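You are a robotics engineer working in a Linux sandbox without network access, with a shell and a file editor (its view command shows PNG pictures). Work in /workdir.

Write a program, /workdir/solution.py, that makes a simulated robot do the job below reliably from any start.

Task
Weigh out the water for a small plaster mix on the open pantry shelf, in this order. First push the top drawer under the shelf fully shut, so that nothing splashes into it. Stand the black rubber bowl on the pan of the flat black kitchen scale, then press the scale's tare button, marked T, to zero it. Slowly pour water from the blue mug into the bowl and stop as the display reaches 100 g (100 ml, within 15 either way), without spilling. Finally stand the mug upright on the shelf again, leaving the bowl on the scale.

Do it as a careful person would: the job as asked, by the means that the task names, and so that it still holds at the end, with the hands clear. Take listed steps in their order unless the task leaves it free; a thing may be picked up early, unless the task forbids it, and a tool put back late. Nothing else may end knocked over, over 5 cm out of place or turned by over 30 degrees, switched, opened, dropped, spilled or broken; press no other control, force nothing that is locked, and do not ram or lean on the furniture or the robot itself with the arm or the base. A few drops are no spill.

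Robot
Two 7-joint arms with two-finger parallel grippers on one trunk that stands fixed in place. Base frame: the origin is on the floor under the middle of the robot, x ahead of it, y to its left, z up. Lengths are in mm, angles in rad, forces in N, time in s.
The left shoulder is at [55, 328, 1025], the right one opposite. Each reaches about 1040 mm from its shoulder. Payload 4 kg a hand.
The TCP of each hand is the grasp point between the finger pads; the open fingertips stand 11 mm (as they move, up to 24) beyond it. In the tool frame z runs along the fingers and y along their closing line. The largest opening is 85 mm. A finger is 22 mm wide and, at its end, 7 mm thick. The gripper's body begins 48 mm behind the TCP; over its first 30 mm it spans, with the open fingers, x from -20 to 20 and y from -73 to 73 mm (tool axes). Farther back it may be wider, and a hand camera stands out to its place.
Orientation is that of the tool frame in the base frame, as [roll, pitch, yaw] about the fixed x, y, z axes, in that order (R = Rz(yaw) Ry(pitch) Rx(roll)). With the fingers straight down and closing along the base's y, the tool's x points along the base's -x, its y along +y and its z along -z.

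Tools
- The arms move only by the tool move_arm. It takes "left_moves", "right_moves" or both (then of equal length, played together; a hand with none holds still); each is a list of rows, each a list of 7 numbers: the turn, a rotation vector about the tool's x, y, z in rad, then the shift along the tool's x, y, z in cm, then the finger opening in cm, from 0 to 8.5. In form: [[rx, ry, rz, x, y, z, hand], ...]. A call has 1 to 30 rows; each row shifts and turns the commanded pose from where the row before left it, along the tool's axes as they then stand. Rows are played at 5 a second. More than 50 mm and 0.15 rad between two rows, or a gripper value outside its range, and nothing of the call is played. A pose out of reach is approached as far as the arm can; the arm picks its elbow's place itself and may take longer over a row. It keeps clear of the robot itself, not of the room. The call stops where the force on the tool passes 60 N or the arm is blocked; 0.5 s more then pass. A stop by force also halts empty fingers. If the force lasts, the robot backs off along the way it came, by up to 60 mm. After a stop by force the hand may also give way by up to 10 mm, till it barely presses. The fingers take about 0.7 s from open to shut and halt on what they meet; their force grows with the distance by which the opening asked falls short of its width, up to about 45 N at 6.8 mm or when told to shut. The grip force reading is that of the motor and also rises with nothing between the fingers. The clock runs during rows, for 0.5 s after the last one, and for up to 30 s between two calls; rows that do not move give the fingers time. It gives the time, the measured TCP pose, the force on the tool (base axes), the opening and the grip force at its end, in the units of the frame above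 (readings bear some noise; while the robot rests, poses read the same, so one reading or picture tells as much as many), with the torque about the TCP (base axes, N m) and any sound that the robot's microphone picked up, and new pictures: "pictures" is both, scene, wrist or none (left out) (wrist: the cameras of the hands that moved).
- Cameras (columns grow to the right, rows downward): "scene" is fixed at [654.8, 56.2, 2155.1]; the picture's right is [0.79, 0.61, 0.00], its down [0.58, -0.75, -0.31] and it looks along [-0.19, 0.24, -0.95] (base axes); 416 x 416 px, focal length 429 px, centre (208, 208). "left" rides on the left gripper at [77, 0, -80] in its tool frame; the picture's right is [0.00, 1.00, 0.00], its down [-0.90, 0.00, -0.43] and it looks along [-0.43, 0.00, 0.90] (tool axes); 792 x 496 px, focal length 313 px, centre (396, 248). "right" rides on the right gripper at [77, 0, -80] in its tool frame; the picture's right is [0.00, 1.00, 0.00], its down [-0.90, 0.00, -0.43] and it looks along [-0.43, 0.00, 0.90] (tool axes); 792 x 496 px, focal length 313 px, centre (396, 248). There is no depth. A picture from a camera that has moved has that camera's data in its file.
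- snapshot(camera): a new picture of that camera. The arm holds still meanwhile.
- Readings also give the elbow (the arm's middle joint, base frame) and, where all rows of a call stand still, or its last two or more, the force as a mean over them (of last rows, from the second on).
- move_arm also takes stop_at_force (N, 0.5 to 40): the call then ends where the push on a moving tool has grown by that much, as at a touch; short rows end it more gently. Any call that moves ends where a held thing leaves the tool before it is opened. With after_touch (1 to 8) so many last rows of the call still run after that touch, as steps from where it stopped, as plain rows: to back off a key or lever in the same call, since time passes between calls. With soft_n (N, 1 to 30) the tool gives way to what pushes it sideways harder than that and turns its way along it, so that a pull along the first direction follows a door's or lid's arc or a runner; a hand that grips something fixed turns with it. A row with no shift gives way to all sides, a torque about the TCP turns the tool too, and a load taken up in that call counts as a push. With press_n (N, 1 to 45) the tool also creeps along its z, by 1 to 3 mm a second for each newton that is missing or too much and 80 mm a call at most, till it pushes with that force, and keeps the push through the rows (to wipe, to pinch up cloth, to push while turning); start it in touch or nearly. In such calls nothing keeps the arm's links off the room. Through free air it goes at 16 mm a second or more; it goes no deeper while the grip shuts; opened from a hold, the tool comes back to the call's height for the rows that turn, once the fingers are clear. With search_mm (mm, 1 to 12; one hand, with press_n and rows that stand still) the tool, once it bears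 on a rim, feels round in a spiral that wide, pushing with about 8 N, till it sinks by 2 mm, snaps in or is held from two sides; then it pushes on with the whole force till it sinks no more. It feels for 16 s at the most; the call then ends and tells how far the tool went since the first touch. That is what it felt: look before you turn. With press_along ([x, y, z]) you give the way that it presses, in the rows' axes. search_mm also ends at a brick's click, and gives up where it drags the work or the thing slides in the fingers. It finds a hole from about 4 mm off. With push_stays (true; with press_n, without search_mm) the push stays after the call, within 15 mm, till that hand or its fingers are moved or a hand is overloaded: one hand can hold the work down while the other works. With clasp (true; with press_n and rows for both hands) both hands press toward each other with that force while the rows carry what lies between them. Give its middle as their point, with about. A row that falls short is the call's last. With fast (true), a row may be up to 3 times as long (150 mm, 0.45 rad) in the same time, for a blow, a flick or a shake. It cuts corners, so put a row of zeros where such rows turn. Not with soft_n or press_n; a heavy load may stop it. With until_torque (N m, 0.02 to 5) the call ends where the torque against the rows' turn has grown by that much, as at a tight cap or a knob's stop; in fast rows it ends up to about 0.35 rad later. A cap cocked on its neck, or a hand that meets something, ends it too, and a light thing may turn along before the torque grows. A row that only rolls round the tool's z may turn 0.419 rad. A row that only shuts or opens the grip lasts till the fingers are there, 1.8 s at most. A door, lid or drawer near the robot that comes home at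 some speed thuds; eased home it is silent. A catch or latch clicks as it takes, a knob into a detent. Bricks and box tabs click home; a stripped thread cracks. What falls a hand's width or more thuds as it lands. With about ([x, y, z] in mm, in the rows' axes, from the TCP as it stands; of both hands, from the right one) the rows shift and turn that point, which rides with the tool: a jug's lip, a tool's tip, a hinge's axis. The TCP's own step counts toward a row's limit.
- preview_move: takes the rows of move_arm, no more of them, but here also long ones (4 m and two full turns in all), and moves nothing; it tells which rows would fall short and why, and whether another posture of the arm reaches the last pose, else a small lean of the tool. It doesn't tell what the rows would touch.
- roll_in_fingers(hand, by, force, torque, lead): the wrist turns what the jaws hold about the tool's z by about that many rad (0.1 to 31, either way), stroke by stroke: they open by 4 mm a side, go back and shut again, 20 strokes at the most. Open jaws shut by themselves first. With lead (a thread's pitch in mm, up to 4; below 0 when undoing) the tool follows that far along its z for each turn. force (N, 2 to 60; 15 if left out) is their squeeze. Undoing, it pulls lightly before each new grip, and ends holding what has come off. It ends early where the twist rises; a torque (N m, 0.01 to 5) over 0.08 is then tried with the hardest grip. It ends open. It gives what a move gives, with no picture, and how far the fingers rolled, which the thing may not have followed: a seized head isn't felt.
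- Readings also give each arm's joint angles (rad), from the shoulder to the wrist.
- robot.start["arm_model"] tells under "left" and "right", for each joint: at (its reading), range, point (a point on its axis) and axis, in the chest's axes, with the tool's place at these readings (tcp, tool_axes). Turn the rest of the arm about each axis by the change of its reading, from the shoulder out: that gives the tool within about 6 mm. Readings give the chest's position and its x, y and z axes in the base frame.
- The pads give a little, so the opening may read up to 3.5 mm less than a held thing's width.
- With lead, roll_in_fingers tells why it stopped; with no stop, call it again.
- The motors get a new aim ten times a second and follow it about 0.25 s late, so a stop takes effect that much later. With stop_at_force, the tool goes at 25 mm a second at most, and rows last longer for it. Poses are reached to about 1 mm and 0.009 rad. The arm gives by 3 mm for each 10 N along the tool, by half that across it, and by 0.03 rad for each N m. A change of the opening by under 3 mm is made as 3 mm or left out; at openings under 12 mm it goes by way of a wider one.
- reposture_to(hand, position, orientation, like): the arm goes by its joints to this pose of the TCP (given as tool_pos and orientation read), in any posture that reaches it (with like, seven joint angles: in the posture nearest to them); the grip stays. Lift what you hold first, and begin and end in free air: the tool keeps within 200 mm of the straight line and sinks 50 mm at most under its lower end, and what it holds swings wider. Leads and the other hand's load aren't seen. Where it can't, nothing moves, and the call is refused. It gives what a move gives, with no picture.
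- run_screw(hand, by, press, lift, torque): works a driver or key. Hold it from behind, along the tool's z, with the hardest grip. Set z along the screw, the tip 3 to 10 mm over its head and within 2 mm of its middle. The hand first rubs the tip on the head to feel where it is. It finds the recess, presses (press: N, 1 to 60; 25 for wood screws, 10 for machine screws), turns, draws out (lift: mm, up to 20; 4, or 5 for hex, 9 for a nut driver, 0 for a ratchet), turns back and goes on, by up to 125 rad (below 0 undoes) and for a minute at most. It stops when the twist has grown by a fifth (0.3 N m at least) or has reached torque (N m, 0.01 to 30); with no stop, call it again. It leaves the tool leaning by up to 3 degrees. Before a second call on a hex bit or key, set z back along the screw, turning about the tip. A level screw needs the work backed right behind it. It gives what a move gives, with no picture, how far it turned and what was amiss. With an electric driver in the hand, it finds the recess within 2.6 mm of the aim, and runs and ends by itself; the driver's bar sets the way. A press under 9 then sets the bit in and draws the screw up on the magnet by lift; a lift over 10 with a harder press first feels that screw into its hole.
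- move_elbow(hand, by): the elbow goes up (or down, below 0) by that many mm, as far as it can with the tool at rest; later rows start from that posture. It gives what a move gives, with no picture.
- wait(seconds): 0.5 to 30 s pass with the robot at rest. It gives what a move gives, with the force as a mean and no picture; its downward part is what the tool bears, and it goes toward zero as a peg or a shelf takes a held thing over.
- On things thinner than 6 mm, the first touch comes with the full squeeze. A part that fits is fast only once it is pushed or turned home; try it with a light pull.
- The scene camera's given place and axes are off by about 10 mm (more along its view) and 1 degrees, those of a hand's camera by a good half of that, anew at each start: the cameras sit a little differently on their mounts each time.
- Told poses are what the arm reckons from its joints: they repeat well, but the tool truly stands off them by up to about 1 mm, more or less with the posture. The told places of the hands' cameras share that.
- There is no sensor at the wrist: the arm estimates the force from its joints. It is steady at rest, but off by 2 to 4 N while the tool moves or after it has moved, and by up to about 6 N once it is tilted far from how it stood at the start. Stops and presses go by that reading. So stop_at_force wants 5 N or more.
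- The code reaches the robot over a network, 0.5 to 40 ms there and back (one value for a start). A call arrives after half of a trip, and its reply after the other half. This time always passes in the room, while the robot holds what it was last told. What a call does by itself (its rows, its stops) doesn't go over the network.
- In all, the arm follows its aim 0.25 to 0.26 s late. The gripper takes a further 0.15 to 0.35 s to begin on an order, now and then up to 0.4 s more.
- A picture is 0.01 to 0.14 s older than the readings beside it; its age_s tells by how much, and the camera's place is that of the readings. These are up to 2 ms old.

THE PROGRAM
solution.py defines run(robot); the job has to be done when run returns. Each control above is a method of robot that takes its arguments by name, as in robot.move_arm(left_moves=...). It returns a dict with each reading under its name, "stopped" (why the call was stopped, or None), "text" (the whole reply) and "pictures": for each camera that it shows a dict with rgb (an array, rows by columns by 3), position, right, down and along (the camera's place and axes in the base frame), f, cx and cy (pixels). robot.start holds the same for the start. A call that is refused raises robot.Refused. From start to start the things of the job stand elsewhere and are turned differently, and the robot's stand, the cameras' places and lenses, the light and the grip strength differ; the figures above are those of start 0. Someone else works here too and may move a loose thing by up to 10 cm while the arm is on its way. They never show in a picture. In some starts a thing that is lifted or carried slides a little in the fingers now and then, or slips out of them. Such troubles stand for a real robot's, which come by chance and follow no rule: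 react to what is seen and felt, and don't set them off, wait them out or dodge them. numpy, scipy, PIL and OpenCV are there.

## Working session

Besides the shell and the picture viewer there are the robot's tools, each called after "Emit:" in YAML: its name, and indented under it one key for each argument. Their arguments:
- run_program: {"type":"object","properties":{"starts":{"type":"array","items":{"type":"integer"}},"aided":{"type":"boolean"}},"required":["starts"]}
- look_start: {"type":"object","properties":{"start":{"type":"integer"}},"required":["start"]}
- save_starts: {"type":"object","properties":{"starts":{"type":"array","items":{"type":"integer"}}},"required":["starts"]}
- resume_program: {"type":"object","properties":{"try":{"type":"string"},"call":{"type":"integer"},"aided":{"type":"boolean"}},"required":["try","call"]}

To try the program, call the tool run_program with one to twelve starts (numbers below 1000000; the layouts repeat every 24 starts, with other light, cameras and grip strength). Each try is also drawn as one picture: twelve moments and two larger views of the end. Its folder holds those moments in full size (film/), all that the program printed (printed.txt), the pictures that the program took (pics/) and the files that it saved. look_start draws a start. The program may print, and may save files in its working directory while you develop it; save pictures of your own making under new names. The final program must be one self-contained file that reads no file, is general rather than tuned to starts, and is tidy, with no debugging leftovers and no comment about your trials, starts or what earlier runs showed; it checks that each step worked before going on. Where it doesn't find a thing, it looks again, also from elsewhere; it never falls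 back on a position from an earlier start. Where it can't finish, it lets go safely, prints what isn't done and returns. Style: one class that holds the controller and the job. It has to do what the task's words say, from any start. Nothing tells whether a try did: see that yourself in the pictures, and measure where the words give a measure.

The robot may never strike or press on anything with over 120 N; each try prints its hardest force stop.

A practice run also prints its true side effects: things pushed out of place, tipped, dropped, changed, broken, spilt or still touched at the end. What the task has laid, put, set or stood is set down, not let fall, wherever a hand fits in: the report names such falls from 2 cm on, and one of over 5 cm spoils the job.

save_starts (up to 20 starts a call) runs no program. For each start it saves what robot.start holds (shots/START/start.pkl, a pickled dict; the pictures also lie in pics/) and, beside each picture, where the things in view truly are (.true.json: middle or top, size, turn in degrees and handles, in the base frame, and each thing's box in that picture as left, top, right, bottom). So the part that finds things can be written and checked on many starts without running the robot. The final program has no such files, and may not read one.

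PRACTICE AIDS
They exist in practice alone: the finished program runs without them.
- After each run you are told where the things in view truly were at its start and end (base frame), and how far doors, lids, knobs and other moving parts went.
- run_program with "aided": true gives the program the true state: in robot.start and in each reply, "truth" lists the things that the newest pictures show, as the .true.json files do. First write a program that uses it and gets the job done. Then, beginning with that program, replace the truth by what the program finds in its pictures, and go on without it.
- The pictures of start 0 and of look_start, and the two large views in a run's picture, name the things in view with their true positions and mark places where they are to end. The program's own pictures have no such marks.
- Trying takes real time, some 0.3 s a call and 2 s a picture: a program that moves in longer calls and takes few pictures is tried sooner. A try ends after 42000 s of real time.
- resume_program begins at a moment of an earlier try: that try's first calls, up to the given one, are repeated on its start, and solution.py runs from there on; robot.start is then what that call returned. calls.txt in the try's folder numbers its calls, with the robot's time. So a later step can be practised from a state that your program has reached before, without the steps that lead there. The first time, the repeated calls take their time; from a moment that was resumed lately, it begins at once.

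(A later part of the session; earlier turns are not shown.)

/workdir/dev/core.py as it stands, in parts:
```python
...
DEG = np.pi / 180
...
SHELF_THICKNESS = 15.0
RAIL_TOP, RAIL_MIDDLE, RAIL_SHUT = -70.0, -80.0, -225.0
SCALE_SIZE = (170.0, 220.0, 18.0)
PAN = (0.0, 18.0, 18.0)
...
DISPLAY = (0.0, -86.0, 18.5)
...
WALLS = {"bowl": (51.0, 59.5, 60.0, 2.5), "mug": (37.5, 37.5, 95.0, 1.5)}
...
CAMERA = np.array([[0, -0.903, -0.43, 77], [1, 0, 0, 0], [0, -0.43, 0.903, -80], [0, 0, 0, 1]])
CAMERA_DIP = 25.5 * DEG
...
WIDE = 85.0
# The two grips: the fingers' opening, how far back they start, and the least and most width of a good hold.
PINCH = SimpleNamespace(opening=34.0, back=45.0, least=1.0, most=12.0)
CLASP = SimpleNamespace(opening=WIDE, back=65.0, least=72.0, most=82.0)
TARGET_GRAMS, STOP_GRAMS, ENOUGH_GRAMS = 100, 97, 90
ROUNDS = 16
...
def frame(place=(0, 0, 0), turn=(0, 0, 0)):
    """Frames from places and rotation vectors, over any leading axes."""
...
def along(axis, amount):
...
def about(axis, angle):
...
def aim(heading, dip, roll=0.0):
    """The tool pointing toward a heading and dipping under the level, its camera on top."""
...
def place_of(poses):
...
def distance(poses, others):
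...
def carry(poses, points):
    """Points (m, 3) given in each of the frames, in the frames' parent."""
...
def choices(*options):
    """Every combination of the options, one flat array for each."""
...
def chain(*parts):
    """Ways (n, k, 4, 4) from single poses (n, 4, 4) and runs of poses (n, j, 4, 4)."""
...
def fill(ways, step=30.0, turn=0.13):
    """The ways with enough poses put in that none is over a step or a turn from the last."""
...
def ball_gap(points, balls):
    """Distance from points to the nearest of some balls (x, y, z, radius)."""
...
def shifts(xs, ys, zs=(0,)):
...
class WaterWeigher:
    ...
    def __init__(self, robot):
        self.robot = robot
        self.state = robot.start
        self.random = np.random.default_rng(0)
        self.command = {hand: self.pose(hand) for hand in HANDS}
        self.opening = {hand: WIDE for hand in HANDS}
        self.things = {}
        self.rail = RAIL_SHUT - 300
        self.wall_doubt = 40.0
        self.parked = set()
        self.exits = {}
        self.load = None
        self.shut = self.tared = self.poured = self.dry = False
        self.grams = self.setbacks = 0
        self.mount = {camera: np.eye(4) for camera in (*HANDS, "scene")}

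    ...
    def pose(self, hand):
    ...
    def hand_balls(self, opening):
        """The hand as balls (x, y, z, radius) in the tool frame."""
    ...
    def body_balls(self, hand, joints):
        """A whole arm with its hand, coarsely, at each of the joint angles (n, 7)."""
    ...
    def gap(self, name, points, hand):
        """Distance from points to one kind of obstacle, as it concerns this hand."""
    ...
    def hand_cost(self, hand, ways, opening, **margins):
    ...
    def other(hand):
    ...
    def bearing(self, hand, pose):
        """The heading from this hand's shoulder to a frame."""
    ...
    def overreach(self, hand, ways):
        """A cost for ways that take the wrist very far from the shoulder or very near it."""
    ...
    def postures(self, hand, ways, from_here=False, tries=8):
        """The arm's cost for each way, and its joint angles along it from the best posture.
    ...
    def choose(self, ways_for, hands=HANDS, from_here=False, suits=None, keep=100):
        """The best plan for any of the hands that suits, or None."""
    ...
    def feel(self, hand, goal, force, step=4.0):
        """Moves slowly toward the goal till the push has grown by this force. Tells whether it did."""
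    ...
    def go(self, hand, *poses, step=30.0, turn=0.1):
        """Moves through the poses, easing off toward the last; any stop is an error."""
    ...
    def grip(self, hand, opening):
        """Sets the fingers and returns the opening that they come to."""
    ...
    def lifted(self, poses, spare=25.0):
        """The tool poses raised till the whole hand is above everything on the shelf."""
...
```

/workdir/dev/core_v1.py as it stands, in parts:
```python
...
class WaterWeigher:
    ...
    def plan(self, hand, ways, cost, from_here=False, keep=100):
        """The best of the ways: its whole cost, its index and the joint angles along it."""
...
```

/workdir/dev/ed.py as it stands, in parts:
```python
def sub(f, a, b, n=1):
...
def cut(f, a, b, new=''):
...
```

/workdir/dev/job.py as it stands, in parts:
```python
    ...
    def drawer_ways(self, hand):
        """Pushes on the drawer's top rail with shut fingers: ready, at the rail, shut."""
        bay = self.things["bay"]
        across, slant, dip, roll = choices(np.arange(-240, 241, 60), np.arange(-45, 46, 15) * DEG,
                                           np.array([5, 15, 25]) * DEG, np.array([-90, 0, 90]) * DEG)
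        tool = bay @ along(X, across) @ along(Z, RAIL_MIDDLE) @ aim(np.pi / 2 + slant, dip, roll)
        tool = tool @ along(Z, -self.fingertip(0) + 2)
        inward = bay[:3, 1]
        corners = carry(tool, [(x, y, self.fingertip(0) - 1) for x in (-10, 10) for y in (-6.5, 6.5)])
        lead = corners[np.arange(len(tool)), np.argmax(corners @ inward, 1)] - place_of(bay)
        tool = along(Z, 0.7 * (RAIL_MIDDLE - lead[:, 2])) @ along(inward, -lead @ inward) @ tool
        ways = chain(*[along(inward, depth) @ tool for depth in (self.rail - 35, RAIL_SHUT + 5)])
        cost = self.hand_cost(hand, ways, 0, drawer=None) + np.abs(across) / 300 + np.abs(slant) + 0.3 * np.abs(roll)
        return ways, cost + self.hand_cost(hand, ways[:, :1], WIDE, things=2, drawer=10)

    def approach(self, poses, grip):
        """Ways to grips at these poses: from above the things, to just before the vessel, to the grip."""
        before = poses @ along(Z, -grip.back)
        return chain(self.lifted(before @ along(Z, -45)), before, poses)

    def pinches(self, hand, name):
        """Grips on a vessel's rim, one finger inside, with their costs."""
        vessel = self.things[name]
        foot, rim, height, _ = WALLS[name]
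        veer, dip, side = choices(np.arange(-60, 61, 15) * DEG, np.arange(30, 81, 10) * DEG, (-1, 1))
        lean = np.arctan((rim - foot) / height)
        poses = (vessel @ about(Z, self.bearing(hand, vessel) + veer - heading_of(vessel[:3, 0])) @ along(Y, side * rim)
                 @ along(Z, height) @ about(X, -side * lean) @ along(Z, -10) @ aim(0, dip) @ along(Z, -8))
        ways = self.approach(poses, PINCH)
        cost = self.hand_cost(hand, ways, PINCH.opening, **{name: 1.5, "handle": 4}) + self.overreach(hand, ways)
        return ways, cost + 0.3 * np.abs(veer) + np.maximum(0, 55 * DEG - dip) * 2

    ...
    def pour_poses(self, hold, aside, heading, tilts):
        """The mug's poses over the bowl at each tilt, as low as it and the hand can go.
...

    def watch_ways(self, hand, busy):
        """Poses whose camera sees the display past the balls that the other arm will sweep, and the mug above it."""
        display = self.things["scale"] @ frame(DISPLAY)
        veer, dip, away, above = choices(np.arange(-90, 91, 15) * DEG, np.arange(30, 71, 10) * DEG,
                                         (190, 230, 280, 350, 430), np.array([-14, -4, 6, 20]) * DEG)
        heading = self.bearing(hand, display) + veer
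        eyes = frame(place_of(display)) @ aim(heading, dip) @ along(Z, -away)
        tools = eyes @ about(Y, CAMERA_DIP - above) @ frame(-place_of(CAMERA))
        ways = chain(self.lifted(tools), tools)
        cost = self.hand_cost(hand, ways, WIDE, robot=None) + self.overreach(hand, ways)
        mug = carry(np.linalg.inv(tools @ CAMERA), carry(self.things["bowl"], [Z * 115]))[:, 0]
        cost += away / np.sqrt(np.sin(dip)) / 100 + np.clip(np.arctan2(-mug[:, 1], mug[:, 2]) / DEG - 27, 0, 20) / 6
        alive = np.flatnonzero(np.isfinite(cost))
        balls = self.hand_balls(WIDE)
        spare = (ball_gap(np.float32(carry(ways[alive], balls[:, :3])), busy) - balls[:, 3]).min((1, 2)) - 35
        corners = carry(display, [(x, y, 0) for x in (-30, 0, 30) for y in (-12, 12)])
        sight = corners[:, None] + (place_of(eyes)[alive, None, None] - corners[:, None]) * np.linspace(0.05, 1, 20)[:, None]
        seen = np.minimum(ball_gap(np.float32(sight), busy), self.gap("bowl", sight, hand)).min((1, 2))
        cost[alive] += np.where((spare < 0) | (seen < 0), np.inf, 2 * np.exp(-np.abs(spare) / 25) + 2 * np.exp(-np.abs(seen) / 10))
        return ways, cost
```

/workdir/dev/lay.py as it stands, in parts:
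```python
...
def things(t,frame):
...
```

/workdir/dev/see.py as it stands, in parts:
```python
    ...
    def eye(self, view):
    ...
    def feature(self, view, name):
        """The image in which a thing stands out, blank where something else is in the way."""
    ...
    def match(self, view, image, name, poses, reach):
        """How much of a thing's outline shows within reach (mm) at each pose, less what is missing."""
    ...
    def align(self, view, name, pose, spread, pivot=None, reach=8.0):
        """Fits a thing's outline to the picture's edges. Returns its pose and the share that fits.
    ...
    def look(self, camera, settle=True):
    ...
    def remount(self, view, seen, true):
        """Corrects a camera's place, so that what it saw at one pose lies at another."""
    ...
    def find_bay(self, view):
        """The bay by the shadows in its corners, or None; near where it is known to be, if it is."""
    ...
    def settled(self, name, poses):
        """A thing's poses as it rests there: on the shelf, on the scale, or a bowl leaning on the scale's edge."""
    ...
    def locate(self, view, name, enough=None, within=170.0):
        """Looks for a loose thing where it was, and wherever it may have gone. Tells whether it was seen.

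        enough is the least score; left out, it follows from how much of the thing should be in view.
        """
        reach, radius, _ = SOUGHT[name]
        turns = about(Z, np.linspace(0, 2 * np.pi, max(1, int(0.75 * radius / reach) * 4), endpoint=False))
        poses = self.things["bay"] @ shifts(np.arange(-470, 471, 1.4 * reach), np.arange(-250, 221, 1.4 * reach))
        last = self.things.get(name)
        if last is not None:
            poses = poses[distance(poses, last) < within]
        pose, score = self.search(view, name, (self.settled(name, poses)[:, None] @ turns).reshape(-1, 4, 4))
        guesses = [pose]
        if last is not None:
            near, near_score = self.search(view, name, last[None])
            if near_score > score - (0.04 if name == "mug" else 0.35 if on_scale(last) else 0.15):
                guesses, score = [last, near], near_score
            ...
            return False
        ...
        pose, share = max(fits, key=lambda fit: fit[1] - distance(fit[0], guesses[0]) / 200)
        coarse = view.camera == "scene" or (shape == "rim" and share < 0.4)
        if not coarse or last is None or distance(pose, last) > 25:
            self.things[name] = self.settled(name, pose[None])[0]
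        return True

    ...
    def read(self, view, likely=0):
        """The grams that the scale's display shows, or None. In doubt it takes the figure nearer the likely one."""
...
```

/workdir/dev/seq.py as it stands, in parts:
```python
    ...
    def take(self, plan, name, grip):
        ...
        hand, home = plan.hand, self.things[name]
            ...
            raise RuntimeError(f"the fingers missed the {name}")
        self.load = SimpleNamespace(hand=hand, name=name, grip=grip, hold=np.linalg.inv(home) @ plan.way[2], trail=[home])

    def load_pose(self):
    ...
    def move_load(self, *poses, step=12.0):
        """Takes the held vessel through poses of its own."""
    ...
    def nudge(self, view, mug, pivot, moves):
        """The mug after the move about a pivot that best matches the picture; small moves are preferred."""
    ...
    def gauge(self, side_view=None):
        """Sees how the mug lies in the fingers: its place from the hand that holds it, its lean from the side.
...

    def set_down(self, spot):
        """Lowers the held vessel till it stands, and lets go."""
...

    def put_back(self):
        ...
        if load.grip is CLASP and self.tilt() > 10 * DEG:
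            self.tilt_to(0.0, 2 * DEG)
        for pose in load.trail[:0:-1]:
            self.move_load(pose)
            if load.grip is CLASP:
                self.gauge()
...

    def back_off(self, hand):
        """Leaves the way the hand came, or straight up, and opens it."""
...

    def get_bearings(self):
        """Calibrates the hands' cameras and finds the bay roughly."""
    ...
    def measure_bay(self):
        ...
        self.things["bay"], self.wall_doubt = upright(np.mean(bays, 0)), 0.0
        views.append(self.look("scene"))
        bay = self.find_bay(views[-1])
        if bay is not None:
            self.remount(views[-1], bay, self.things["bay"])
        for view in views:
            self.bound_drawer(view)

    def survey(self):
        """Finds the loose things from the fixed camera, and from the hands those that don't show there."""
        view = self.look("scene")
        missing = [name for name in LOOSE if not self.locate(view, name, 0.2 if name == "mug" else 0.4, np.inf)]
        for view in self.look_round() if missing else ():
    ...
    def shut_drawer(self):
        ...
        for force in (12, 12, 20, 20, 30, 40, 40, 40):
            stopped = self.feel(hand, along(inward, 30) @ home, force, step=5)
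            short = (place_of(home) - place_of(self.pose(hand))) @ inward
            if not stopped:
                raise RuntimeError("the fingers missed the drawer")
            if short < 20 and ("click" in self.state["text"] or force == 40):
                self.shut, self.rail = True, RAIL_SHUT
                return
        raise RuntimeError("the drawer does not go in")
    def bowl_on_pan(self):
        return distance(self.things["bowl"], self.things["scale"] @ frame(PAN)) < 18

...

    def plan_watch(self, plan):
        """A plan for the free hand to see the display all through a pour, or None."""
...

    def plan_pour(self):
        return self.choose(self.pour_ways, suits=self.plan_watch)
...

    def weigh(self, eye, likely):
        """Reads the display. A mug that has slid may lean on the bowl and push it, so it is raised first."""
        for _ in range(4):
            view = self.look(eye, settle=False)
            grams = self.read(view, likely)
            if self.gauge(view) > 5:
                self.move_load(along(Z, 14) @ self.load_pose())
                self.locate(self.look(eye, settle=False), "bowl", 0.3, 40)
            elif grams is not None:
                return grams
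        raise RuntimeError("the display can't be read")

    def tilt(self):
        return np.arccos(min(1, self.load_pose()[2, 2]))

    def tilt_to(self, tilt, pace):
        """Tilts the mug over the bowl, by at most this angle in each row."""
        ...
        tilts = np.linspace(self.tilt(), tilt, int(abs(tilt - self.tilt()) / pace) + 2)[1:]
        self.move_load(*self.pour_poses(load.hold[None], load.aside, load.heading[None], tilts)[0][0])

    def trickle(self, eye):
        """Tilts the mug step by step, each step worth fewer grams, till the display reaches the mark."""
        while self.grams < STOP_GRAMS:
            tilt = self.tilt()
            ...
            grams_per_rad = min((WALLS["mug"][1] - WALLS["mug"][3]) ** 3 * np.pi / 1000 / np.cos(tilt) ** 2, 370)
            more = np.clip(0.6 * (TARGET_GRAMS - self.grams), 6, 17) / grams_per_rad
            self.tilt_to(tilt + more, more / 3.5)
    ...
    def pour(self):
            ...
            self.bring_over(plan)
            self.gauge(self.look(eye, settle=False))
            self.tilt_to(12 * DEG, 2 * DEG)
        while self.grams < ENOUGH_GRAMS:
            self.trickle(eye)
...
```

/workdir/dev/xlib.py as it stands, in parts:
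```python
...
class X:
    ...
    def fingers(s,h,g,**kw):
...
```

```bash
cd /workdir; cat dev/tail.py; cat dev/dry.py; cat dev/dryall.sh; cat dev/build.py; cat dev/ed.py; ls runs | tail -20
```

```text
# ======== DEV ========
import time as _t, pickle as _p, traceback as _tb
np.set_printoptions(precision=1, suppress=True, linewidth=220)
_T0 = _t.time(); _TRUTH = {}; _N = [0]; _W = WaterWeigher
def _log(w, *a): print(f"[{_t.time()-_T0:5.0f}|{w.state['time']:5.1f}]", *a, flush=True)
def _true(): 
    try: return _things(_TRUTH, frame)
    except Exception: return {}
def _err(w, name):
    T = _true()
    if name not in T or name not in w.things: return ''
    d = place_of(w.things[name]) - place_of(T[name]); y = np.degrees((heading_of(w.things[name][:3, 0]) - heading_of(T[name][:3, 0]) + np.pi) % (2 * np.pi) - np.pi)
    if 'bay' in T: d = d @ T['bay'][:3, :3]
    return f'err {d}' + (f' {y:.1f}deg' if name != 'bowl' else '')
def _rel(w, pose): return (np.linalg.inv(w.things['bay']) @ pose)[:3, 3] if 'bay' in w.things else pose[:3, 3]
def _wrap(name, after=None, before=None):
    f = getattr(_W, name)
    def g(self, *a, **k):
        if before: before(self, *a, **k)
        r = f(self, *a, **k)
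        if after: after(self, r, *a, **k)
        return r
    setattr(_W, name, g)
class _Tap:
    def __init__(s, r): s.r = r; s.start = r.start; s.Refused = r.Refused; s.note(r.start)
    def note(s, r):
        for t in r.get('truth') or []: _TRUTH[t['name']] = t
        return r
    def __getattr__(s, n): return lambda **k: s.note(getattr(s.r, n)(**k))
def _view(w, v, camera, picture):
    _N[0] += 1; v.n = _N[0]
    st = {k: x for k, x in w.state.items() if k not in ('pictures', 'truth')}
    pic = dict(picture); pic['rgb'] = cv2.imencode('.png', np.ascontiguousarray(picture['rgb']))[1]
    _p.dump(dict(camera=camera, picture=pic, state=st, things=dict(w.things), mount=dict(w.mount), truth=dict(_TRUTH), load=w.load and {k: x for k, x in vars(w.load).items()}, rail=w.rail, model=w.robot.start['arm_model']), open(f'view{v.n:03d}.pkl', 'wb'))
_wrap('view', _view)
_S = {}
_wrap('search', lambda w, r, v, name, poses: _S.__setitem__(name, _S.get(name, ()) + (round(float(r[1]), 2),)))
_wrap('align', lambda w, r, v, name, *a, **k: _S.__setitem__({'rim': 'bowl'}.get(name, name) + 'q', round(float(r[1]), 2)))
_wrap('locate', lambda w, r, v, name, *a: (lambda t: (r or not a or a[0] != 0.6) and _log(w, t, _rel(w, w.things[name]) if r else '', _err(w, name) if r else ''))(f'  v{v.n} {v.camera} {name} {r} {_S.pop(name, None)} q{_S.pop(name + "q", None)}'))
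def _fb(w, r, v):
    T = _true(); d = None
    if r is not None and 'bay' in T: d = np.linalg.inv(T['bay']) @ r; d = np.r_[d[:3, 3], np.degrees(turn_of(d))]
    _log(w, f'  v{v.n} {v.camera} bay', _S.pop('bay', None), _S.pop('bayq', None), d)
_wrap('find_bay', _fb)
_wrap('bound_drawer', lambda w, r, v: w.shut or _log(w, f'  v{v.n} rail', w.rail))
_wrap('inspect', lambda w, r, *a: _log(w, '  bay', _S.pop('bayq', None), _err(w, 'bay')))
_wrap('calibrate', lambda w, r, v: _log(w, '  mount', v.camera, place_of(w.mount[v.camera]), np.degrees(turn_of(w.mount[v.camera])), _S.pop('padsq', None)))
_wrap('read', lambda w, r, v, *a: _log(w, f'  v{v.n} READ', r, _S.pop('display', None), f'tilt {np.degrees(w.tilt()):.1f}' if w.load else ''))
def _feel(w, r, hand, goal, force, step=4):
    s = w.state; _log(w, '  feel', hand, force, r, _rel(w, w.pose(hand)), 'to go', np.linalg.norm(place_of(goal) - place_of(w.pose(hand))).round(1), 'F', s[hand + '_ft_force'], [l for l in s['text'].split('\n') if 'heard' in l])
_wrap('feel', _feel)
_wrap('grip', lambda w, r, hand, o: o or _log(w, '  grip', hand, r, w.state[hand + '_grip_force']))
def _choose(w, r, f, *a, **k):
    f = getattr(f, 'func', f)
    if f.__name__ == 'park_ways' or (r is None and f.__name__ == 'watch_ways'): return
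    if r is None: return _log(w, 'PLAN', f.__name__, None)
    T = r.way[min(2, len(r.way) - 1)]; z = T[:3, 2]
    _log(w, 'PLAN', f.__name__, r.hand, f'{r.cost:.1f}', _rel(w, T), f"veer {np.degrees((heading_of(z) - w.bearing(r.hand, T) + np.pi) % (2 * np.pi) - np.pi):.0f} dip {np.degrees(np.arcsin(-z[2])):.0f}", [round(np.degrees(s)) for s in r.settings if np.ndim(s) == 0])
_wrap('choose', _choose)
def _gauge(w, r, *a):
    d = _S['hold'] @ np.linalg.inv(w.load.hold); e = ''
    if 'mug' in _TRUTH:
        m = w.pose(w.load.hand) @ np.linalg.inv(w.load.hold); e = carry(m, [(19, 0, 47.5)])[0] - _TRUTH['mug']['centre'], _TRUTH['mug']['tilt'], round(np.degrees(np.arccos(min(1, m[2, 2]))), 1)
    _log(w, f'  v{_N[0]} gauge', _S.pop('mugq', None), place_of(d), np.degrees(turn_of(d)), 'w', w.state[w.load.hand + '_grip_width'], e)
_wrap('gauge', _gauge, lambda w, *a: _S.__setitem__('hold', w.load.hold))
for _n in ('shut_drawer', 'place_bowl', 'tare', 'pour', 'put_back', 'survey', 'measure_bay'):
    _wrap(_n, None, lambda w, n=_n: _log(w, '==', n))
def _play(w, r, hand, steps, **k):
    h = [l for l in w.state['text'].split('\n') if 'heard' in l]
    if h and not k: _log(w, '  HEARD', h)
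_wrap('play', _play)
def run(robot):
    w = _W(_Tap(robot))
    #HOOK
    w.run(); _log(w, 'END', 'setbacks', w.setbacks)
def _nopour(w):
    def stop(eye):
        w.weigh(eye, 0); w.poured = True; raise RuntimeError('dev stop')
    w.trickle = stop
# kinematic dry run with true poses: dry.py [-v] [-m] starts
exec(open('/workdir/dev/v0.py').read())
V='-v' in sys.argv; MOVE='-m' in sys.argv; FAR='-f' in sys.argv
class Refused(Exception): pass
class Sim:
    Refused=Refused
    def __init__(s,i):
        s.start=pickle.load(open(f'/workdir/shots/{i}/start.pkl','rb')); s.st=dict(s.start); s.T=lay.things(lay.truth(i),frame); s.held=None; s.g=0; s.tare=0; s.calls=0; s.minw=999; s.minr=999
        s.k=WaterWeigher(s); s.cmd={h:s.k.pose(h) for h in HANDS}; s.k.things=s.T; s.k.wall_doubt=0; s.k.rail=-325
        s.onset=np.random.default_rng(i).uniform(30,62)
        s.moved=not MOVE; s.rng=np.random.default_rng(i+int(time.time()))
    def put(s,h,T,q):
        s.st=dict(s.st); s.st[h+'_tool_pos']=T[:3,3]; s.st[h+'_orientation']=Rotation.from_matrix(T[:3,:3]).as_euler('xyz'); s.st[h+'_joint angles']=q; s.cmd[h]=T; s.k.state=s.st
        if s.held and s.held[0]==h: s.T[s.held[1]]=T@s.held[2]
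        c,r=s.k.arm_balls(s.k.forward(h,np.array(q)[None])[1]); b=s.k.hand_balls(s.st[h+'_grip_width']); c=np.vstack([c[0],carry(T,b[:,:3])]); r=np.r_[r,b[:,3]]
        s.minw=min(s.minw,(s.k.gap('walls',np.float32(c),h)-r).min()); g=(s.k.gap('robot',np.float32(c),h)-r).min()
        if g<min(s.minr,10):
            import inspect; s.where=h+str([f.function for f in inspect.stack()][2:7])
        s.minr=min(s.minr,g)
    def reposture_to(s,hand,position,orientation,like):
        s.calls+=1; s.put(hand,frame(position,Rotation.from_euler('xyz',orientation).as_rotvec()),like); s.st.update(stopped=None,text='',time=s.st['time']+2.5); return s.st
    def wait(s,seconds): s.st=dict(s.st); s.st['time']+=seconds; return s.st
    def move_arm(s,left_moves=None,right_moves=None,stop_at_force=None):
        s.calls+=1; h='left' if left_moves else 'right'; rows=np.array(left_moves or right_moves); stop=None; text=''
        assert len(rows)<=30 and np.linalg.norm(rows[:,:3],axis=1).max()<=.15 and np.linalg.norm(rows[:,3:6],axis=1).max()<=5
        for r in rows:
            T=s.cmd[h]@frame(r[3:6]*10,r[:3]); q,miss,_=s.k.solve(h,np.array(s.st[h+'_joint angles'])[None],T[None],4)
            if miss[0]>8: text='out of reach'; break
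            s.put(h,T,q[0]); s.st['time']+=.2
            if stop_at_force:
                tip=carry(T,[(x,y,s.k.fingertip(0)) for x in(-10,10) for y in (-6,6)]); l=carry(np.linalg.inv(s.T['bay']),tip)
                if l[:,2].max()<-40 and l[:,1].max()>RAIL_SHUT: stop=text='click'; s.k.rail=RAIL_SHUT
                if s.held and s.T[s.held[1]][2,3]<s.k.settled(s.held[1],s.T[s.held[1]][None])[0][2,3]+1: stop=text='touch'
                if not s.held and s.st[h+'_grip_width']==0 and np.abs(tip-carry(s.T['scale'],[BUTTON])).max(1).min()<9 and tip[:,2].min()<1054: stop=text='click'; s.tare=60
                if stop: break
        w=rows[-1,6]*10
        if w>0: s.held=None if s.held and s.held[0]==h else s.held
        elif not s.held and s.st[h+'_grip_width']>0:
            for n,rad,wd in (('mug',0,78.4),('mug',37.5,3.),('bowl',57,5.6)):
                l=carry(np.linalg.inv(s.T[n]),[place_of(s.cmd[h])])[0]
                if abs(np.hypot(*l[:2])-rad)<8 and l[2]<90: s.held=(h,n,np.linalg.inv(s.cmd[h])@s.T[n],wd)
        s.st=dict(s.st); s.st[h+'_grip_width']=s.held[3] if s.held and s.held[0]==h else w
        tilt=np.degrees(np.arccos(min(1,s.T['mug'][2,2]))); s.g=max(s.g,int((tilt-s.onset)*5.5))
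        s.st.update(stopped=stop,text=text); s.st['time']+=.5; return s.st
class W(WaterWeigher):
    def view(s,c,p): return SimpleNamespace(camera=c)
    def look(s,c,settle=True): return SimpleNamespace(camera=c)
    def calibrate(s,v): pass
    def remount(s,*a): pass
    def find_bay(s,v): return s.robot.T['bay']@(frame(np.r_[s.random.normal(size=2)*12,0]) if 'bay' not in s.things else np.eye(4))
    def bound_drawer(s,v): s.rail=max(s.rail,-340)
    def locate(s,v,n,*a):
        r=s.robot
        if not r.moved and s.tared and v.camera!='scene' and n=='mug' and s.step=='pour':
            r.moved=True
            for _ in range(100):
                a=r.rng.uniform(0,7); T=frame(r.rng.uniform(40,100)*np.array([np.cos(a),np.sin(a),0]))@r.T['mug']; l=carry(np.linalg.inv(r.T['bay']),[place_of(T)])[0]
                if -444<l[0] and -200<l[1]<180 and s.gap('scale',np.float32(carry(T,[(0,0,5),(60,0,5)])),'left').min()>55: r.T['mug']=T; s.log.append(f'moved {l[:2].round()}'); break
        s.things[n]=s.settled(n,r.T[n][None])[0] if not (s.load and s.load.name==n) else r.T[n]; return True
    def nudge(s,v,m,*a): return m
    def align(s,v,n,p,*a,**k): return p,1
    def read(s,v,*a): return s.robot.g+60-s.robot.tare
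    depth=0
    def choose(s,f,*a,**k):
        n=getattr(f,'func',f).__name__[:4]+('P' if getattr(f,'keywords',{}).get('grip') is PINCH else '')
        if n not in('look','park','watc'): s.step=n
        t=time.time(); s.depth+=1; p=super().choose(f,*a,**k); s.depth-=1
        if not s.depth and n not in ('park','look'): s.log.append(f"{n}:"+(f'{p.hand[0]}{p.cost:.1f}' if p else 'NONE')+(f'({time.time()-t:.0f}s)' if time.time()-t>4 else ''))
        return p
for i in [int(a) for a in sys.argv[1:] if a[0]!='-']:
    r=Sim(i); w=W(r); w.log=[]; t0=time.time(); print('=====',i); w.run()
    print(' '.join(w.log),f"| setbacks {w.setbacks} calls {r.calls} t {r.st['time']:.0f} wall {r.minw:.0f} robot {r.minr:.0f} cpu {time.time()-t0:.0f}",r.__dict__.get('where',''),flush=True)
cd /workdir; (timeout 570 python3 dev/dry.py $1 0 1 2 3 4 5 6 7 8 9 10 11 > /tmp/a.txt 2>&1 &  timeout 570 python3 dev/dry.py $1 12 13 14 15 16 17 18 19 20 21 22 23 > /tmp/b.txt 2>&1; wait); cat /tmp/a.txt /tmp/b.txt | grep -v "display last" | uniq -c | sed 's/draw.*tare:[lr][0-9.]*//; s/^ *1 //' | tr '\n' ' ' | sed 's/=====/\n/g' | cut -c1-330
import sys
# usage: build.py final | dev [hook code]
src=''.join(open(f'/workdir/dev/{n}.py').read() for n in ('core','see','job','seq'))
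if sys.argv[1]=='dev':
    lay=open('/workdir/dev/lay.py').read(); lay=lay[lay.index('def things'):].replace('def things','def _things')
    src+=open('/workdir/dev/tail.py').read().replace('#HOOK','\n    '.join(sys.argv[2:]))+lay
compile(src,'solution.py','exec')
open('/workdir/solution.py','w').write(src); print(len(src.splitlines()),'lines')
def sub(f, a, b, n=1):
    f='/workdir/dev/'+f; s=open(f).read(); assert s.count(a)==n,(f,a,s.count(a)); open(f,'w').write(s.replace(a,b))
def cut(f, a, b, new=''):
    f='/workdir/dev/'+f; s=open(f).read(); i=s.index(a); j=s.index(b,i) if b else len(s); open(f,'w').write(s[:i]+new+s[j:])
015_start2
016_start5
017_start5
018_start7
019_start7
020_start7
021_start7
022_start7
023_start25
023_start28
023_start29
023_start30
023_start33
023_start34
023_start36
023_start39
023_start40
023_start41
023_start44
023_start46
```

```bash
cd /workdir; for f in core see job seq; do cp dev/$f.py dev/${f}_v3.py; done; cat > /tmp/e1.py <<'EOF'
exec(open('/workdir/dev/ed.py').read())
# A
sub('core.py','-70.0, -80.0, -225.0','-70.0, -80.0, -228.5')
sub('job.py','(self.rail - 35, RAIL_SHUT + 5)','(self.rail - 35, RAIL_SHUT)')
sub('seq.py','''            stopped = self.feel(hand, along(inward, 30) @ home, force, step=5)
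''','''            stopped = self.feel(hand, along(inward, 38) @ home, force, step=5)
''')
sub('seq.py','''            if short < 20 and ("click" in self.state["text"] or force == 40):
                self.shut, self.rail = True, RAIL_SHUT
''','''            if short < 23 and ("click" in self.state["text"] or force == 40):
                self.shut, self.rail = True, RAIL_SHUT
                self.things["bay"] = along(inward, -short) @ self.things["bay"]
''')
sub('seq.py','''    def get_bearings(self):''','''    def look_down(self):
        """A view from the fixed camera, whose place is corrected by where it sees the bay."""
        view = self.look("scene")
        bay = self.find_bay(view)
        if bay is not None:
            self.remount(view, bay, self.things["bay"])
        return view

    def get_bearings(self):''')
sub('seq.py','''        views.append(self.look("scene"))
        bay = self.find_bay(views[-1])
        if bay is not None:
            self.remount(views[-1], bay, self.things["bay"])
        for view in views:
''','''        for view in views + [self.look_down()]:
''')
sub('seq.py','''        view = self.look("scene")
        missing =''','''        view = self.look_down()
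        missing =''')
# B
sub('core.py','''        self.things = {}
''','''        self.things = {}
        self.seen_from = {}
''')
sub('see.py','''        coarse = view.camera == "scene" or (shape == "rim" and share < 0.4)
        if not coarse or last is None or distance(pose, last) > 25:
            self.things[name] = self.settled(name, pose[None])[0]
''','''        away = distance(self.eye(view), pose) * (3 if shape == "rim" and share < 0.4 else 1)
        if last is None or away < 1.3 * self.seen_from[name] or distance(pose, last) > away / 40:
            self.things[name], self.seen_from[name] = self.settled(name, pose[None])[0], away
''')
sub('see.py','''should be in view.
        """
        reach''','''should be in view.
        A look from farther off than an earlier one counts only where the thing has plainly moved.
        """
        reach''')
sub('seq.py','''        self.load = SimpleNamespace(hand=hand, name=name, grip=grip, hold=np.linalg.inv(home) @ plan.way[2], trail=[home])
''','''        hold = np.linalg.inv(home) @ plan.way[2]
        self.load = SimpleNamespace(hand=hand, name=name, grip=grip, hold=hold, trail=[home], headroom=0.0)
        self.seen_from[name] = 600.0
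''')
# C
sub('seq.py','self.things["scale"] @ frame(PAN)) < 18','self.things["scale"] @ frame(PAN)) < (30 if self.tared else 18)')
# D
cut('seq.py','    def nudge(','    def set_down(','''    def gauge(self):
        """Sees how the mug lies in the fingers. Returns how far it has slid."""
        load = self.load
        tool, slides = self.pose(load.hand), np.arange(-14, 15, 2)
        view = self.look(load.hand, settle=False)
        before = tool @ np.linalg.inv(load.hold)
        poses = tool @ shifts(slides, [0], slides) @ np.linalg.inv(load.hold)
        scores = self.match(view, self.feature(view, "mug"), "mug", poses, 1.5) - distance(poses, before) / 130
        mug, share = self.align(view, "mug", poses[scores.argmax()], (4, 2, 4, 0, 0, 0), tool, reach=4)
        if share < 0.15:
            return 0.0
        load.hold = np.linalg.inv(mug) @ tool
        return distance(mug, before)

''')
cut('seq.py','    def weigh(','    def tilt(','''    def weigh(self, eye, likely):
        """Reads the display. If the mug has slid or the figure jumps, it may lean on the bowl and is raised first."""
        for retry in range(3):
            grams = self.read(self.look(eye, settle=False), likely)
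            jumped = not retry and (grams is None or abs(grams - likely) >= 30)
            if self.gauge() > 5 or jumped:
                self.load.headroom = min(self.load.headroom + 10, 20)
                self.tilt_to(self.tilt(), 2 * DEG)
                self.locate(self.look(eye, settle=False), "bowl", 0.3, 40)
            elif grams is not None:
                return grams
        raise RuntimeError("the display can't be read")

''')
sub('seq.py','''        self.move_load(*self.pour_poses(load.hold[None], load.aside, load.heading[None], tilts)[0][0])
''','''        poses = self.pour_poses(load.hold[None], load.aside, load.heading[None], tilts)[0][0]
        self.move_load(*(along(Z, load.headroom) @ poses))
''')
# E
cut('job.py','    def watch_ways(',None,'''    def watch_ways(self, hand, busy, from_here):
        """Ways to poses whose camera sees the display, and the bowl above it, past the balls of the busy arm."""
        display = self.things["scale"] @ frame(DISPLAY)
        veer, dip, away, above = choices(np.arange(-90, 91, 15) * DEG, np.arange(30, 71, 10) * DEG,
                                         (190, 230, 280, 350, 430), np.array([-14, -4, 6, 16]) * DEG)
        eyes = frame(place_of(display)) @ aim(self.bearing(hand, display) + veer, dip) @ along(Z, -away)
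        tools = eyes @ about(Y, CAMERA_DIP - above) @ frame(-place_of(CAMERA))
        ways = chain(np.tile(self.command[hand], (len(tools), 1, 1)) if from_here else self.lifted(tools), tools)
        bowl = carry(np.linalg.inv(tools @ CAMERA), carry(self.things["bowl"], [Z * WALLS["bowl"][2]]))[:, 0]
        cost = self.hand_cost(hand, ways, WIDE, robot=None) + self.overreach(hand, ways)
        cost += away / np.sqrt(np.sin(dip)) / 100 + np.clip(np.arctan2(-bowl[:, 1], bowl[:, 2]) / DEG - 20, 0, 20) / 6
        alive = np.flatnonzero(np.isfinite(cost))
        balls = self.hand_balls(WIDE)
        centres = carry(fill(ways, 80, 0.4)[alive], balls[:, :3])
        spare = (ball_gap(np.float32(centres), busy) - balls[:, 3]).min((1, 2)) - 35
        corners = carry(display, [(x, y, 0) for x in (-30, 0, 30) for y in (-12, 12)])[:, None]
        sight = corners + (place_of(eyes)[alive, None, None] - corners) * np.linspace(0.05, 1, 20)[:, None]
        seen = np.minimum(ball_gap(np.float32(sight), busy), self.gap("bowl", sight, hand)).min((1, 2))
        cost[alive] += 2 * np.exp(-np.abs(spare) / 25) + 2 * np.exp(-np.abs(seen) / 10)
        cost[alive[(spare < 0) | (seen < 0)]] = np.inf
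        return ways, cost, away
''')
cut('seq.py','    def plan_watch(','    def plan_pour(','''    def plan_watch(self, plan, from_here=False):
        """A plan for the free hand to see the display all through a pour, or None.

        from_here is for when the mug is over the bowl and no longer needs room to get there.
        """
        way = plan.way[None, 4 if from_here else 3:]
        track = self.postures(plan.hand, way, from_here)[1][0] if from_here else plan.track
        mugs = fill(way)[0, ::2] @ np.linalg.inv(plan.way[2]) @ (self.load.trail[0] if self.load else self.things["mug"])
        middles = carry(mugs, [(0, 0, 25), (0, 0, 70), (55, 0, 55)]).reshape(-1, 3)
        busy = np.vstack([self.body_balls(plan.hand, track[::3]),
                          np.column_stack([middles, np.tile([48, 48, 30], len(mugs))])])
        ways_for = partial(self.watch_ways, busy=busy, from_here=from_here)
        return self.choose(ways_for, [self.other(plan.hand)], from_here, keep=40)

''')
sub('seq.py','''            self.gauge(self.look(eye, settle=False))
            self.tilt_to(12 * DEG, 2 * DEG)
''','''            closer = self.plan_watch(plan, from_here=True) if watch.settings[0] > 300 else None
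            if closer:
                self.exits[eye] = watch.way[::-1]
                self.go(eye, closer.way[1], step=20)
            self.tilt_to(12 * DEG, 2 * DEG)
''')
sub('seq.py','''            self.tilt_to(0.0, 2 * DEG)
        for pose''','''            self.tilt_to(0.0, 2 * DEG)
        if self.other(load.hand) in self.exits:
            self.back_off(self.other(load.hand))
        for pose''')
# F
sub('core.py','TARGET_GRAMS, STOP_GRAMS, ENOUGH_GRAMS = 100, 97, 90','TARGET_GRAMS, ENOUGH_GRAMS = 100, 90')
sub('seq.py','self.grams < STOP_GRAMS','self.grams < TARGET_GRAMS')
sub('seq.py','0.6 * (TARGET_GRAMS - self.grams), 6, 17','0.6 * (TARGET_GRAMS - self.grams) + 2, 6, 17')
# G
sub('core.py','''# The two grips: the fingers' opening, how far back they start, and the least and most width of a good hold.
PINCH = SimpleNamespace(opening=34.0, back=45.0, least=1.0, most=12.0)
CLASP = SimpleNamespace(opening=WIDE, back=65.0, least=72.0, most=82.0)''','''# The two grips: the fingers' opening, how far back and up they start, and the least and most width of a good hold.
PINCH = SimpleNamespace(opening=34.0, back=22.0, up=24.0, least=1.0, most=12.0)
CLASP = SimpleNamespace(opening=WIDE, back=65.0, up=0.0, least=72.0, most=82.0)''')
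sub('job.py','before = poses @ along(Z, -grip.back)','before = along(Z, grip.up) @ poses @ along(Z, -grip.back)')
sub('job.py','''        cost = self.hand_cost(hand, ways, PINCH.opening, **{name: 1.5, "handle": 4}) + self.overreach(hand, ways)
        return ways, cost + 0.3''','''        cost = self.hand_cost(hand, fill(ways, 10), PINCH.opening, **{name: 1.5, "handle": 4})
        return ways, cost + self.overreach(hand, ways) + 0.3''')
sub('dry.py',"    def nudge(s,v,m,*a): return m\n","    def gauge(s): return 0.0\n")
sub('dry.py',"if n not in('look','park','watc'): s.step=n","if n not in('look','park','watc'): s.step=n\n        if n=='watc': n+='2' if f.keywords['from_here'] else ''")
sub('dry.py',"if p else 'NONE')","if p else 'NONE')+(f'@{p.settings[0]:.0f}' if p and n[:4]=='watc' else '')")
EOF
python3 /tmp/e1.py && sh dev/dryall.sh
```

```text
 0  pour:l6.6 pour:l6.4 watc:r3.6@230 carr:l6.1 | setbacks 0 calls 125 t 244 wall 79 robot 69 cpu 11  
 1  pour:l12.0 pour:l11.5 watc:r3.8@230 carr:l4.9 | setbacks 0 calls 126 t 244 wall 83 robot 65 cpu 5  
 2  pour:l7.5 pour:l7.0 watc:r3.9@280 carr:l6.1 | setbacks 0 calls 125 t 239 wall 21 robot 83 cpu 7  
 3  pour:l7.1 pour:l6.4 watc:r3.6@230 carr:l5.1 | setbacks 0 calls 125 t 248 wall 37 robot 48 cpu 7  
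 4  pour:r12.9 pour:r12.7 watc:l9.8@430 carr:r5.4 watc2:l4.7@230 | setbacks 0 calls 134 t 260 wall 45 robot 53 cpu 7  
 5  pour:l8.4 pour:l8.3 watc:r4.3@280 carr:l7.0 | setbacks 0 calls 130 t 250 wall 12 robot 55 cpu 7  
 6  pour:l11.8 pour:l11.5 watc:r4.5@280 carr:l7.6 | setbacks 0 calls 131 t 254 wall 20 robot 54 cpu 6  
 7  pour:l7.4 pour:l7.2 watc:r3.4@230 carr:l4.7 | setbacks 0 calls 127 t 249 wall 33 robot 57 cpu 7  
 8  pour:l14.2 pour:l14.0 watc:r4.1@280 carr:l5.3 | setbacks 0 calls 126 t 244 wall 41 robot 80 cpu 6  
 9  pour:r9.8 pour:r9.6 watc:l5.4@350 carr:r7.3 watc2:l3.5@190 | setbacks 0 calls 135 t 261 wall 61 robot 59 cpu 8  
 10  pour:NONE mug_:l7.2 mug_:l7.3 pour:l12.1 pour:l11.4 watc:r4.1@280 carr:l6.9 | setbacks 0 calls 158 t 301 wall 22 robot 72 cpu 9  
 11  pour:l14.2 pour:l14.0 watc:r3.9@280 carr:l6.5 | setbacks 0 calls 127 t 254 wall 78 robot 58 cpu 6  
 12  pour:l11.2 pour:l10.5 watc:r3.7@230 carr:l7.7 | setbacks 0 calls 126 t 246 wall 34 robot 58 cpu 6  
 13  pour:l6.6 pour:l6.0 watc:r3.7@280 carr:l5.8 | setbacks 0 calls 132 t 254 wall 44 robot 73 cpu 8  
 14  pour:l8.6 pour:l8.2 watc:r3.7@230 carr:l6.6 | setbacks 0 calls 139 t 266 wall 34 robot 63 cpu 6  
 15  pour:r11.3 pour:r11.1 watc:l7.1@430 carr:r7.2 watc2:l4.0@280 | setbacks 0 calls 123 t 234 wall 82 robot 56 cpu 6  
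 16  pour:r11.2 pour:r10.4 watc:l5.5@350 carr:r7.5 watc2:l3.7@230 | setbacks 0 calls 136 t 265 wall 11 robot 69 cpu 6  
 17  pour:l8.0 pour:l7.7 watc:r3.4@230 carr:l5.2 | setbacks 0 calls 136 t 266 wall 60 robot 67 cpu 8  
 18  pour:l11.6 pour:l11.4 watc:r4.1@280 carr:l7.0 | setbacks 0 calls 125 t 243 wall 19 robot 72 cpu 7  
 19  pour:l11.5 pour:l11.1 watc:r4.2@280 carr:l7.0 | setbacks 0 calls 129 t 251 wall 45 robot 67 cpu 6  
 20  pour:l12.5 pour:l12.1 watc:r4.9@280 carr:l9.2 | setbacks 0 calls 122 t 238 wall 72 robot 45 cpu 6  
 21  pour:l11.4 pour:l11.2 watc:r4.2@280 carr:l7.8 | setbacks 0 calls 126 t 241 wall 50 robot 63 cpu 7  
 22  pour:l7.9 pour:l7.6 watc:r4.0@280 carr:l5.3 | setbacks 0 calls 124 t 239 wall 85 robot 94 cpu 9  
 23  pour:l6.2 pour:l5.9 watc:r3.6@230 carr:l6.3 | setbacks 0 calls 124 t 246 wall 95 robot 68 cpu 11  
```

```bash
cd /workdir; sh dev/dryall.sh -m
```

```text
 0  pour:l6.6 moved [ -36. -193.] pour:l6.3 watc:r3.7@230 carr:l6.5 | setbacks 0 calls 128 t 249 wall 79 robot 62 cpu 12  
 1  pour:l12.0 moved [-249. -133.] pour:l11.9 watc:r4.0@280 carr:l4.4 | setbacks 0 calls 126 t 244 wall 83 robot 92 cpu 6  
 2 setback: no free way for the left arm  pour:l7.5 moved [-340. -109.] pour:l6.9 watc:r3.8@280 carr:l5.1 | setbacks 1 calls 128 t 243 wall 54 robot 83 cpu 7  
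 3  pour:l7.1 moved [-397.    9.] pour:l6.4 watc:r3.4@230 carr:l5.2 | setbacks 0 calls 124 t 248 wall 38 robot 48 cpu 7  
 4  pour:r12.9 moved [-158. -147.] pour:r15.1 watc:l9.9@430 carr:r7.2 watc2:l3.6@190 | setbacks 0 calls 135 t 269 wall 45 robot 56 cpu 9  
 5  pour:l8.4 moved [-442.  -81.] pour:l13.5 watc:r4.5@280 carr:l7.3 | setbacks 0 calls 132 t 256 wall 11 robot 67 cpu 6  
 6  pour:l11.8 moved [-218.  111.] pour:l11.4 watc:r4.5@280 carr:l7.0 | setbacks 0 calls 131 t 255 wall 27 robot 54 cpu 5  
 7  pour:l7.4 moved [-366.  -12.] pour:l7.2 watc:r3.5@230 carr:l4.7 | setbacks 0 calls 128 t 250 wall 56 robot 22 cpu 6  
 8  pour:l14.2 moved [-182.   10.] pour:l13.1 watc:r4.0@280 carr:l4.6 | setbacks 0 calls 126 t 243 wall 31 robot 80 cpu 6  
 9  pour:r9.8 moved [-47. -18.] pour:r10.7 watc:l5.5@350 carr:r7.4 watc2:l3.4@190 | setbacks 0 calls 136 t 266 wall 61 robot 59 cpu 8  
 10 setback: no free way for the left arm  pour:NONE mug_:l7.2 mug_:l7.3 moved [-376.   63.] mug_:l7.6 pour:l12.0 pour:l11.3 watc:r4.0@280 carr:l6.9 | setbacks 1 calls 165 t 311 wall 22 robot 72 cpu 10  
 11  pour:l14.2 moved [-350.  -95.] pour:l13.9 watc:r3.8@280 carr:l6.4 | setbacks 0 calls 128 t 258 wall 78 robot 58 cpu 6  
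 12  pour:l11.2 moved [-406.  124.] pour:l14.6 watc:r4.5@280 carr:l9.9 | setbacks 0 calls 128 t 253 wall 48 robot 75 cpu 6  
 13  pour:l6.6 moved [-292.  -43.] pour:l6.3 watc:r3.7@280 carr:l6.3 | setbacks 0 calls 131 t 253 wall 38 robot 80 cpu 8  
 14  pour:l8.6 moved [-233.  147.] pour:l9.2 watc:r3.6@230 carr:l7.5 | setbacks 0 calls 139 t 271 wall 34 robot 65 cpu 6  
 15  pour:r11.3 moved [-159.  143.] pour:r12.0 watc:l6.5@350 carr:r8.2 watc2:l4.0@230 | setbacks 0 calls 123 t 233 wall 65 robot 40 cpu 6  
 16  pour:r11.2 moved [-114.  -41.] pour:r10.6 watc:l5.9@350 carr:r7.7 watc2:l3.7@230 | setbacks 0 calls 135 t 265 wall 11 robot 68 cpu 7  
 17  pour:l8.0 moved [-322. -192.] pour:l7.7 watc:r3.5@230 carr:l5.0 | setbacks 0 calls 134 t 260 wall 64 robot 64 cpu 8  
 18  pour:l11.6 moved [-352.   39.] pour:l11.1 watc:r4.3@280 carr:l7.1 | setbacks 0 calls 124 t 239 wall 59 robot 72 cpu 6  
 19  pour:l11.5 moved [-113.  -44.] pour:l10.1 watc:r4.1@280 carr:l6.1 | setbacks 0 calls 129 t 248 wall 50 robot 56 cpu 6  
 20 setback: can't close in on the mug from here  pour:l12.5 moved [-412.   99.] pour:NONE pour:NONE mug_:l15.4 mug_:l15.0 pour:l11.2 pour:l10.7 watc:r4.1@230 carr:l7.1 | setbacks 1 calls 154 t 292 wall 26 robot 71 cpu 8  
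 21 setback: can't close in on the mug from here  pour:l11.4 moved [-349.   93.] pour:NONE pour:NONE mug_:l11.0 mug_:l10.5 pour:l11.7 pour:l10.9 watc:r4.5@280 carr:l7.2 | setbacks 1 calls 153 t 287 wall 22 robot 59 cpu 10  
 22  pour:l7.9 moved [-310. -128.] pour:l7.6 watc:r4.0@280 carr:l5.4 | setbacks 0 calls 127 t 247 wall 85 robot 94 cpu 8  
 23  pour:l6.2 moved [-254.  127.] pour:l6.4 watc:r3.5@230 carr:l6.1 | setbacks 0 calls 123 t 244 wall 77 robot 69 cpu 10  
```

```bash
cd /workdir; python3 dev/build.py final; awk 'length>120{print FILENAME":"FNR": "length}' dev/core.py dev/see.py dev/job.py dev/seq.py; grep -h "setback:" runs/0{13,23}_*/printed.txt | sort | uniq -c | sort -rn | cut -c1-200; python3 -m pyflakes solution.py 2>&1 | head
```

```text
1395 lines
dev/see.py:15: 123
dev/see.py:36: 130
dev/see.py:144: 130
dev/see.py:160: 145
dev/see.py:241: 124
dev/job.py:7: 128
dev/seq.py:244: 121
dev/seq.py:356: 124
     10 setback: no way to the mug
      7 setback: the scale is not ready for pouring
      6 setback: the drawer does not go in
      3 setback: it found no way there; nothing moved
      2 setback: the display can't be read
      2 setback: stopped (right hand): the arm was blocked (hand on something outside); the commanded pose is now the measured one
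      1 setback: the vessel slipped from the fingers
      1 setback: the fingers ran against the bowl
      1 setback: stopped (right hand): the force on the tool passed its limit at 83 N (the readings are from after the stop); the commanded pose is now the measured one
python3.13: No module named pyflakes
```

```bash
cd /workdir; grep -h -E "(left|right) mug True" runs/023_*/printed.txt | sed -E 's/.*mug True \(([^)]*)\) q([0-9.]+).*/\1 | \2/' | awk -F'|' '{n=split($1,a,","); print a[n], $2}' | sort -n | awk '{printf "%s/%s ", $1,$2}'; echo; echo; grep -h -E "scene mug True" runs/023_*/printed.txt | sed -E 's/.*mug True \(([^)]*)\) q([0-9.]+).*/\1 | \2/' | awk -F'|' '{n=split($1,a,","); print a[n], $2}' | sort -n | awk '{printf "%s/%s ", $1,$2}'; echo; echo; grep -n -A40 "slipped" runs/013_start6/printed.txt | grep -E "mug|setback" | cut -c1-170 | head -20
```

```text
0.58/0.61 0.64/0.64 0.64/0.76 0.66/0.46 0.66/0.74 0.66/0.82 0.67/0.45 0.67/0.62 0.67/0.72 0.68/0.6 0.69/0.43 0.69/0.52 0.69/0.59 0.69/0.65 0.69/0.65 0.69/0.68 0.7/0.54 0.7/0.64 0.7/0.75 0.71/0.56 0.71/0.6 0.71/0.71 0.71/0.79 0.72/0.58 0.72/0.73 0.73/0.82 0.74/0.57 0.77/0.61 0.77/0.71 0.79/0.7 0.8/0.56 0.8/0.7 0.8/0.8 0.81/0.74 0.87/0.72 0.95/0.84 

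-0.28/0.48 -0.03/0.47 0.24/0.51 0.25/0.38 0.27/0.38 0.29/0.46 0.31/0.51 0.32/0.42 0.33/0.49 0.34/0.56 0.34/0.6 0.36/ 0.36/0.56 0.39/0.35 0.45/ 0.45/ 0.45/0.59 0.48/0.59 0.49/0.54 0.49/0.55 0.49/0.62 0.5/ 0.5/0.55 0.5/0.55 0.5/0.58 0.5/0.59 0.51/ 0.51/ 0.51/0.55 0.51/0.57 0.51/0.57 0.52/0.53 0.52/0.55 0.52/0.55 0.53/0.54 0.53/0.57 0.53/0.58 0.53/0.62 0.54/ 0.54/0.58 0.54/0.6 0.55/ 0.55/0.57 0.55/0.61 0.55/0.66 0.56/0.42 0.56/0.6 0.57/0.46 0.57/0.51 0.58/ 0.58/ 0.58/0.5 0.58/0.59 0.59/ 0.59/0.44 0.59/0.49 0.59/0.49 0.59/0.6 0.61/0.47 0.61/0.5 0.61/0.51 0.62/0.5 0.64/0.54 0.65/0.36 0.65/0.53 0.66/0.63 0.66/0.66 0.67/0.66 0.69/0.39 0.69/0.39 0.69/0.4 0.7/ 

82:setback: the vessel slipped from the fingers
84-[  481|243.8]   v22 scene mug True (0.66, 0.36) q0.38 [-189.3  167.8    0. ] err [-3.9 15.1 31. ] -131.0deg
103-[  632|292.4]   v27 scene mug True (0.64, 0.64) q0.38 [-189.7  167.     0. ] err [-3.9 15.1 31. ] -131.0deg
```

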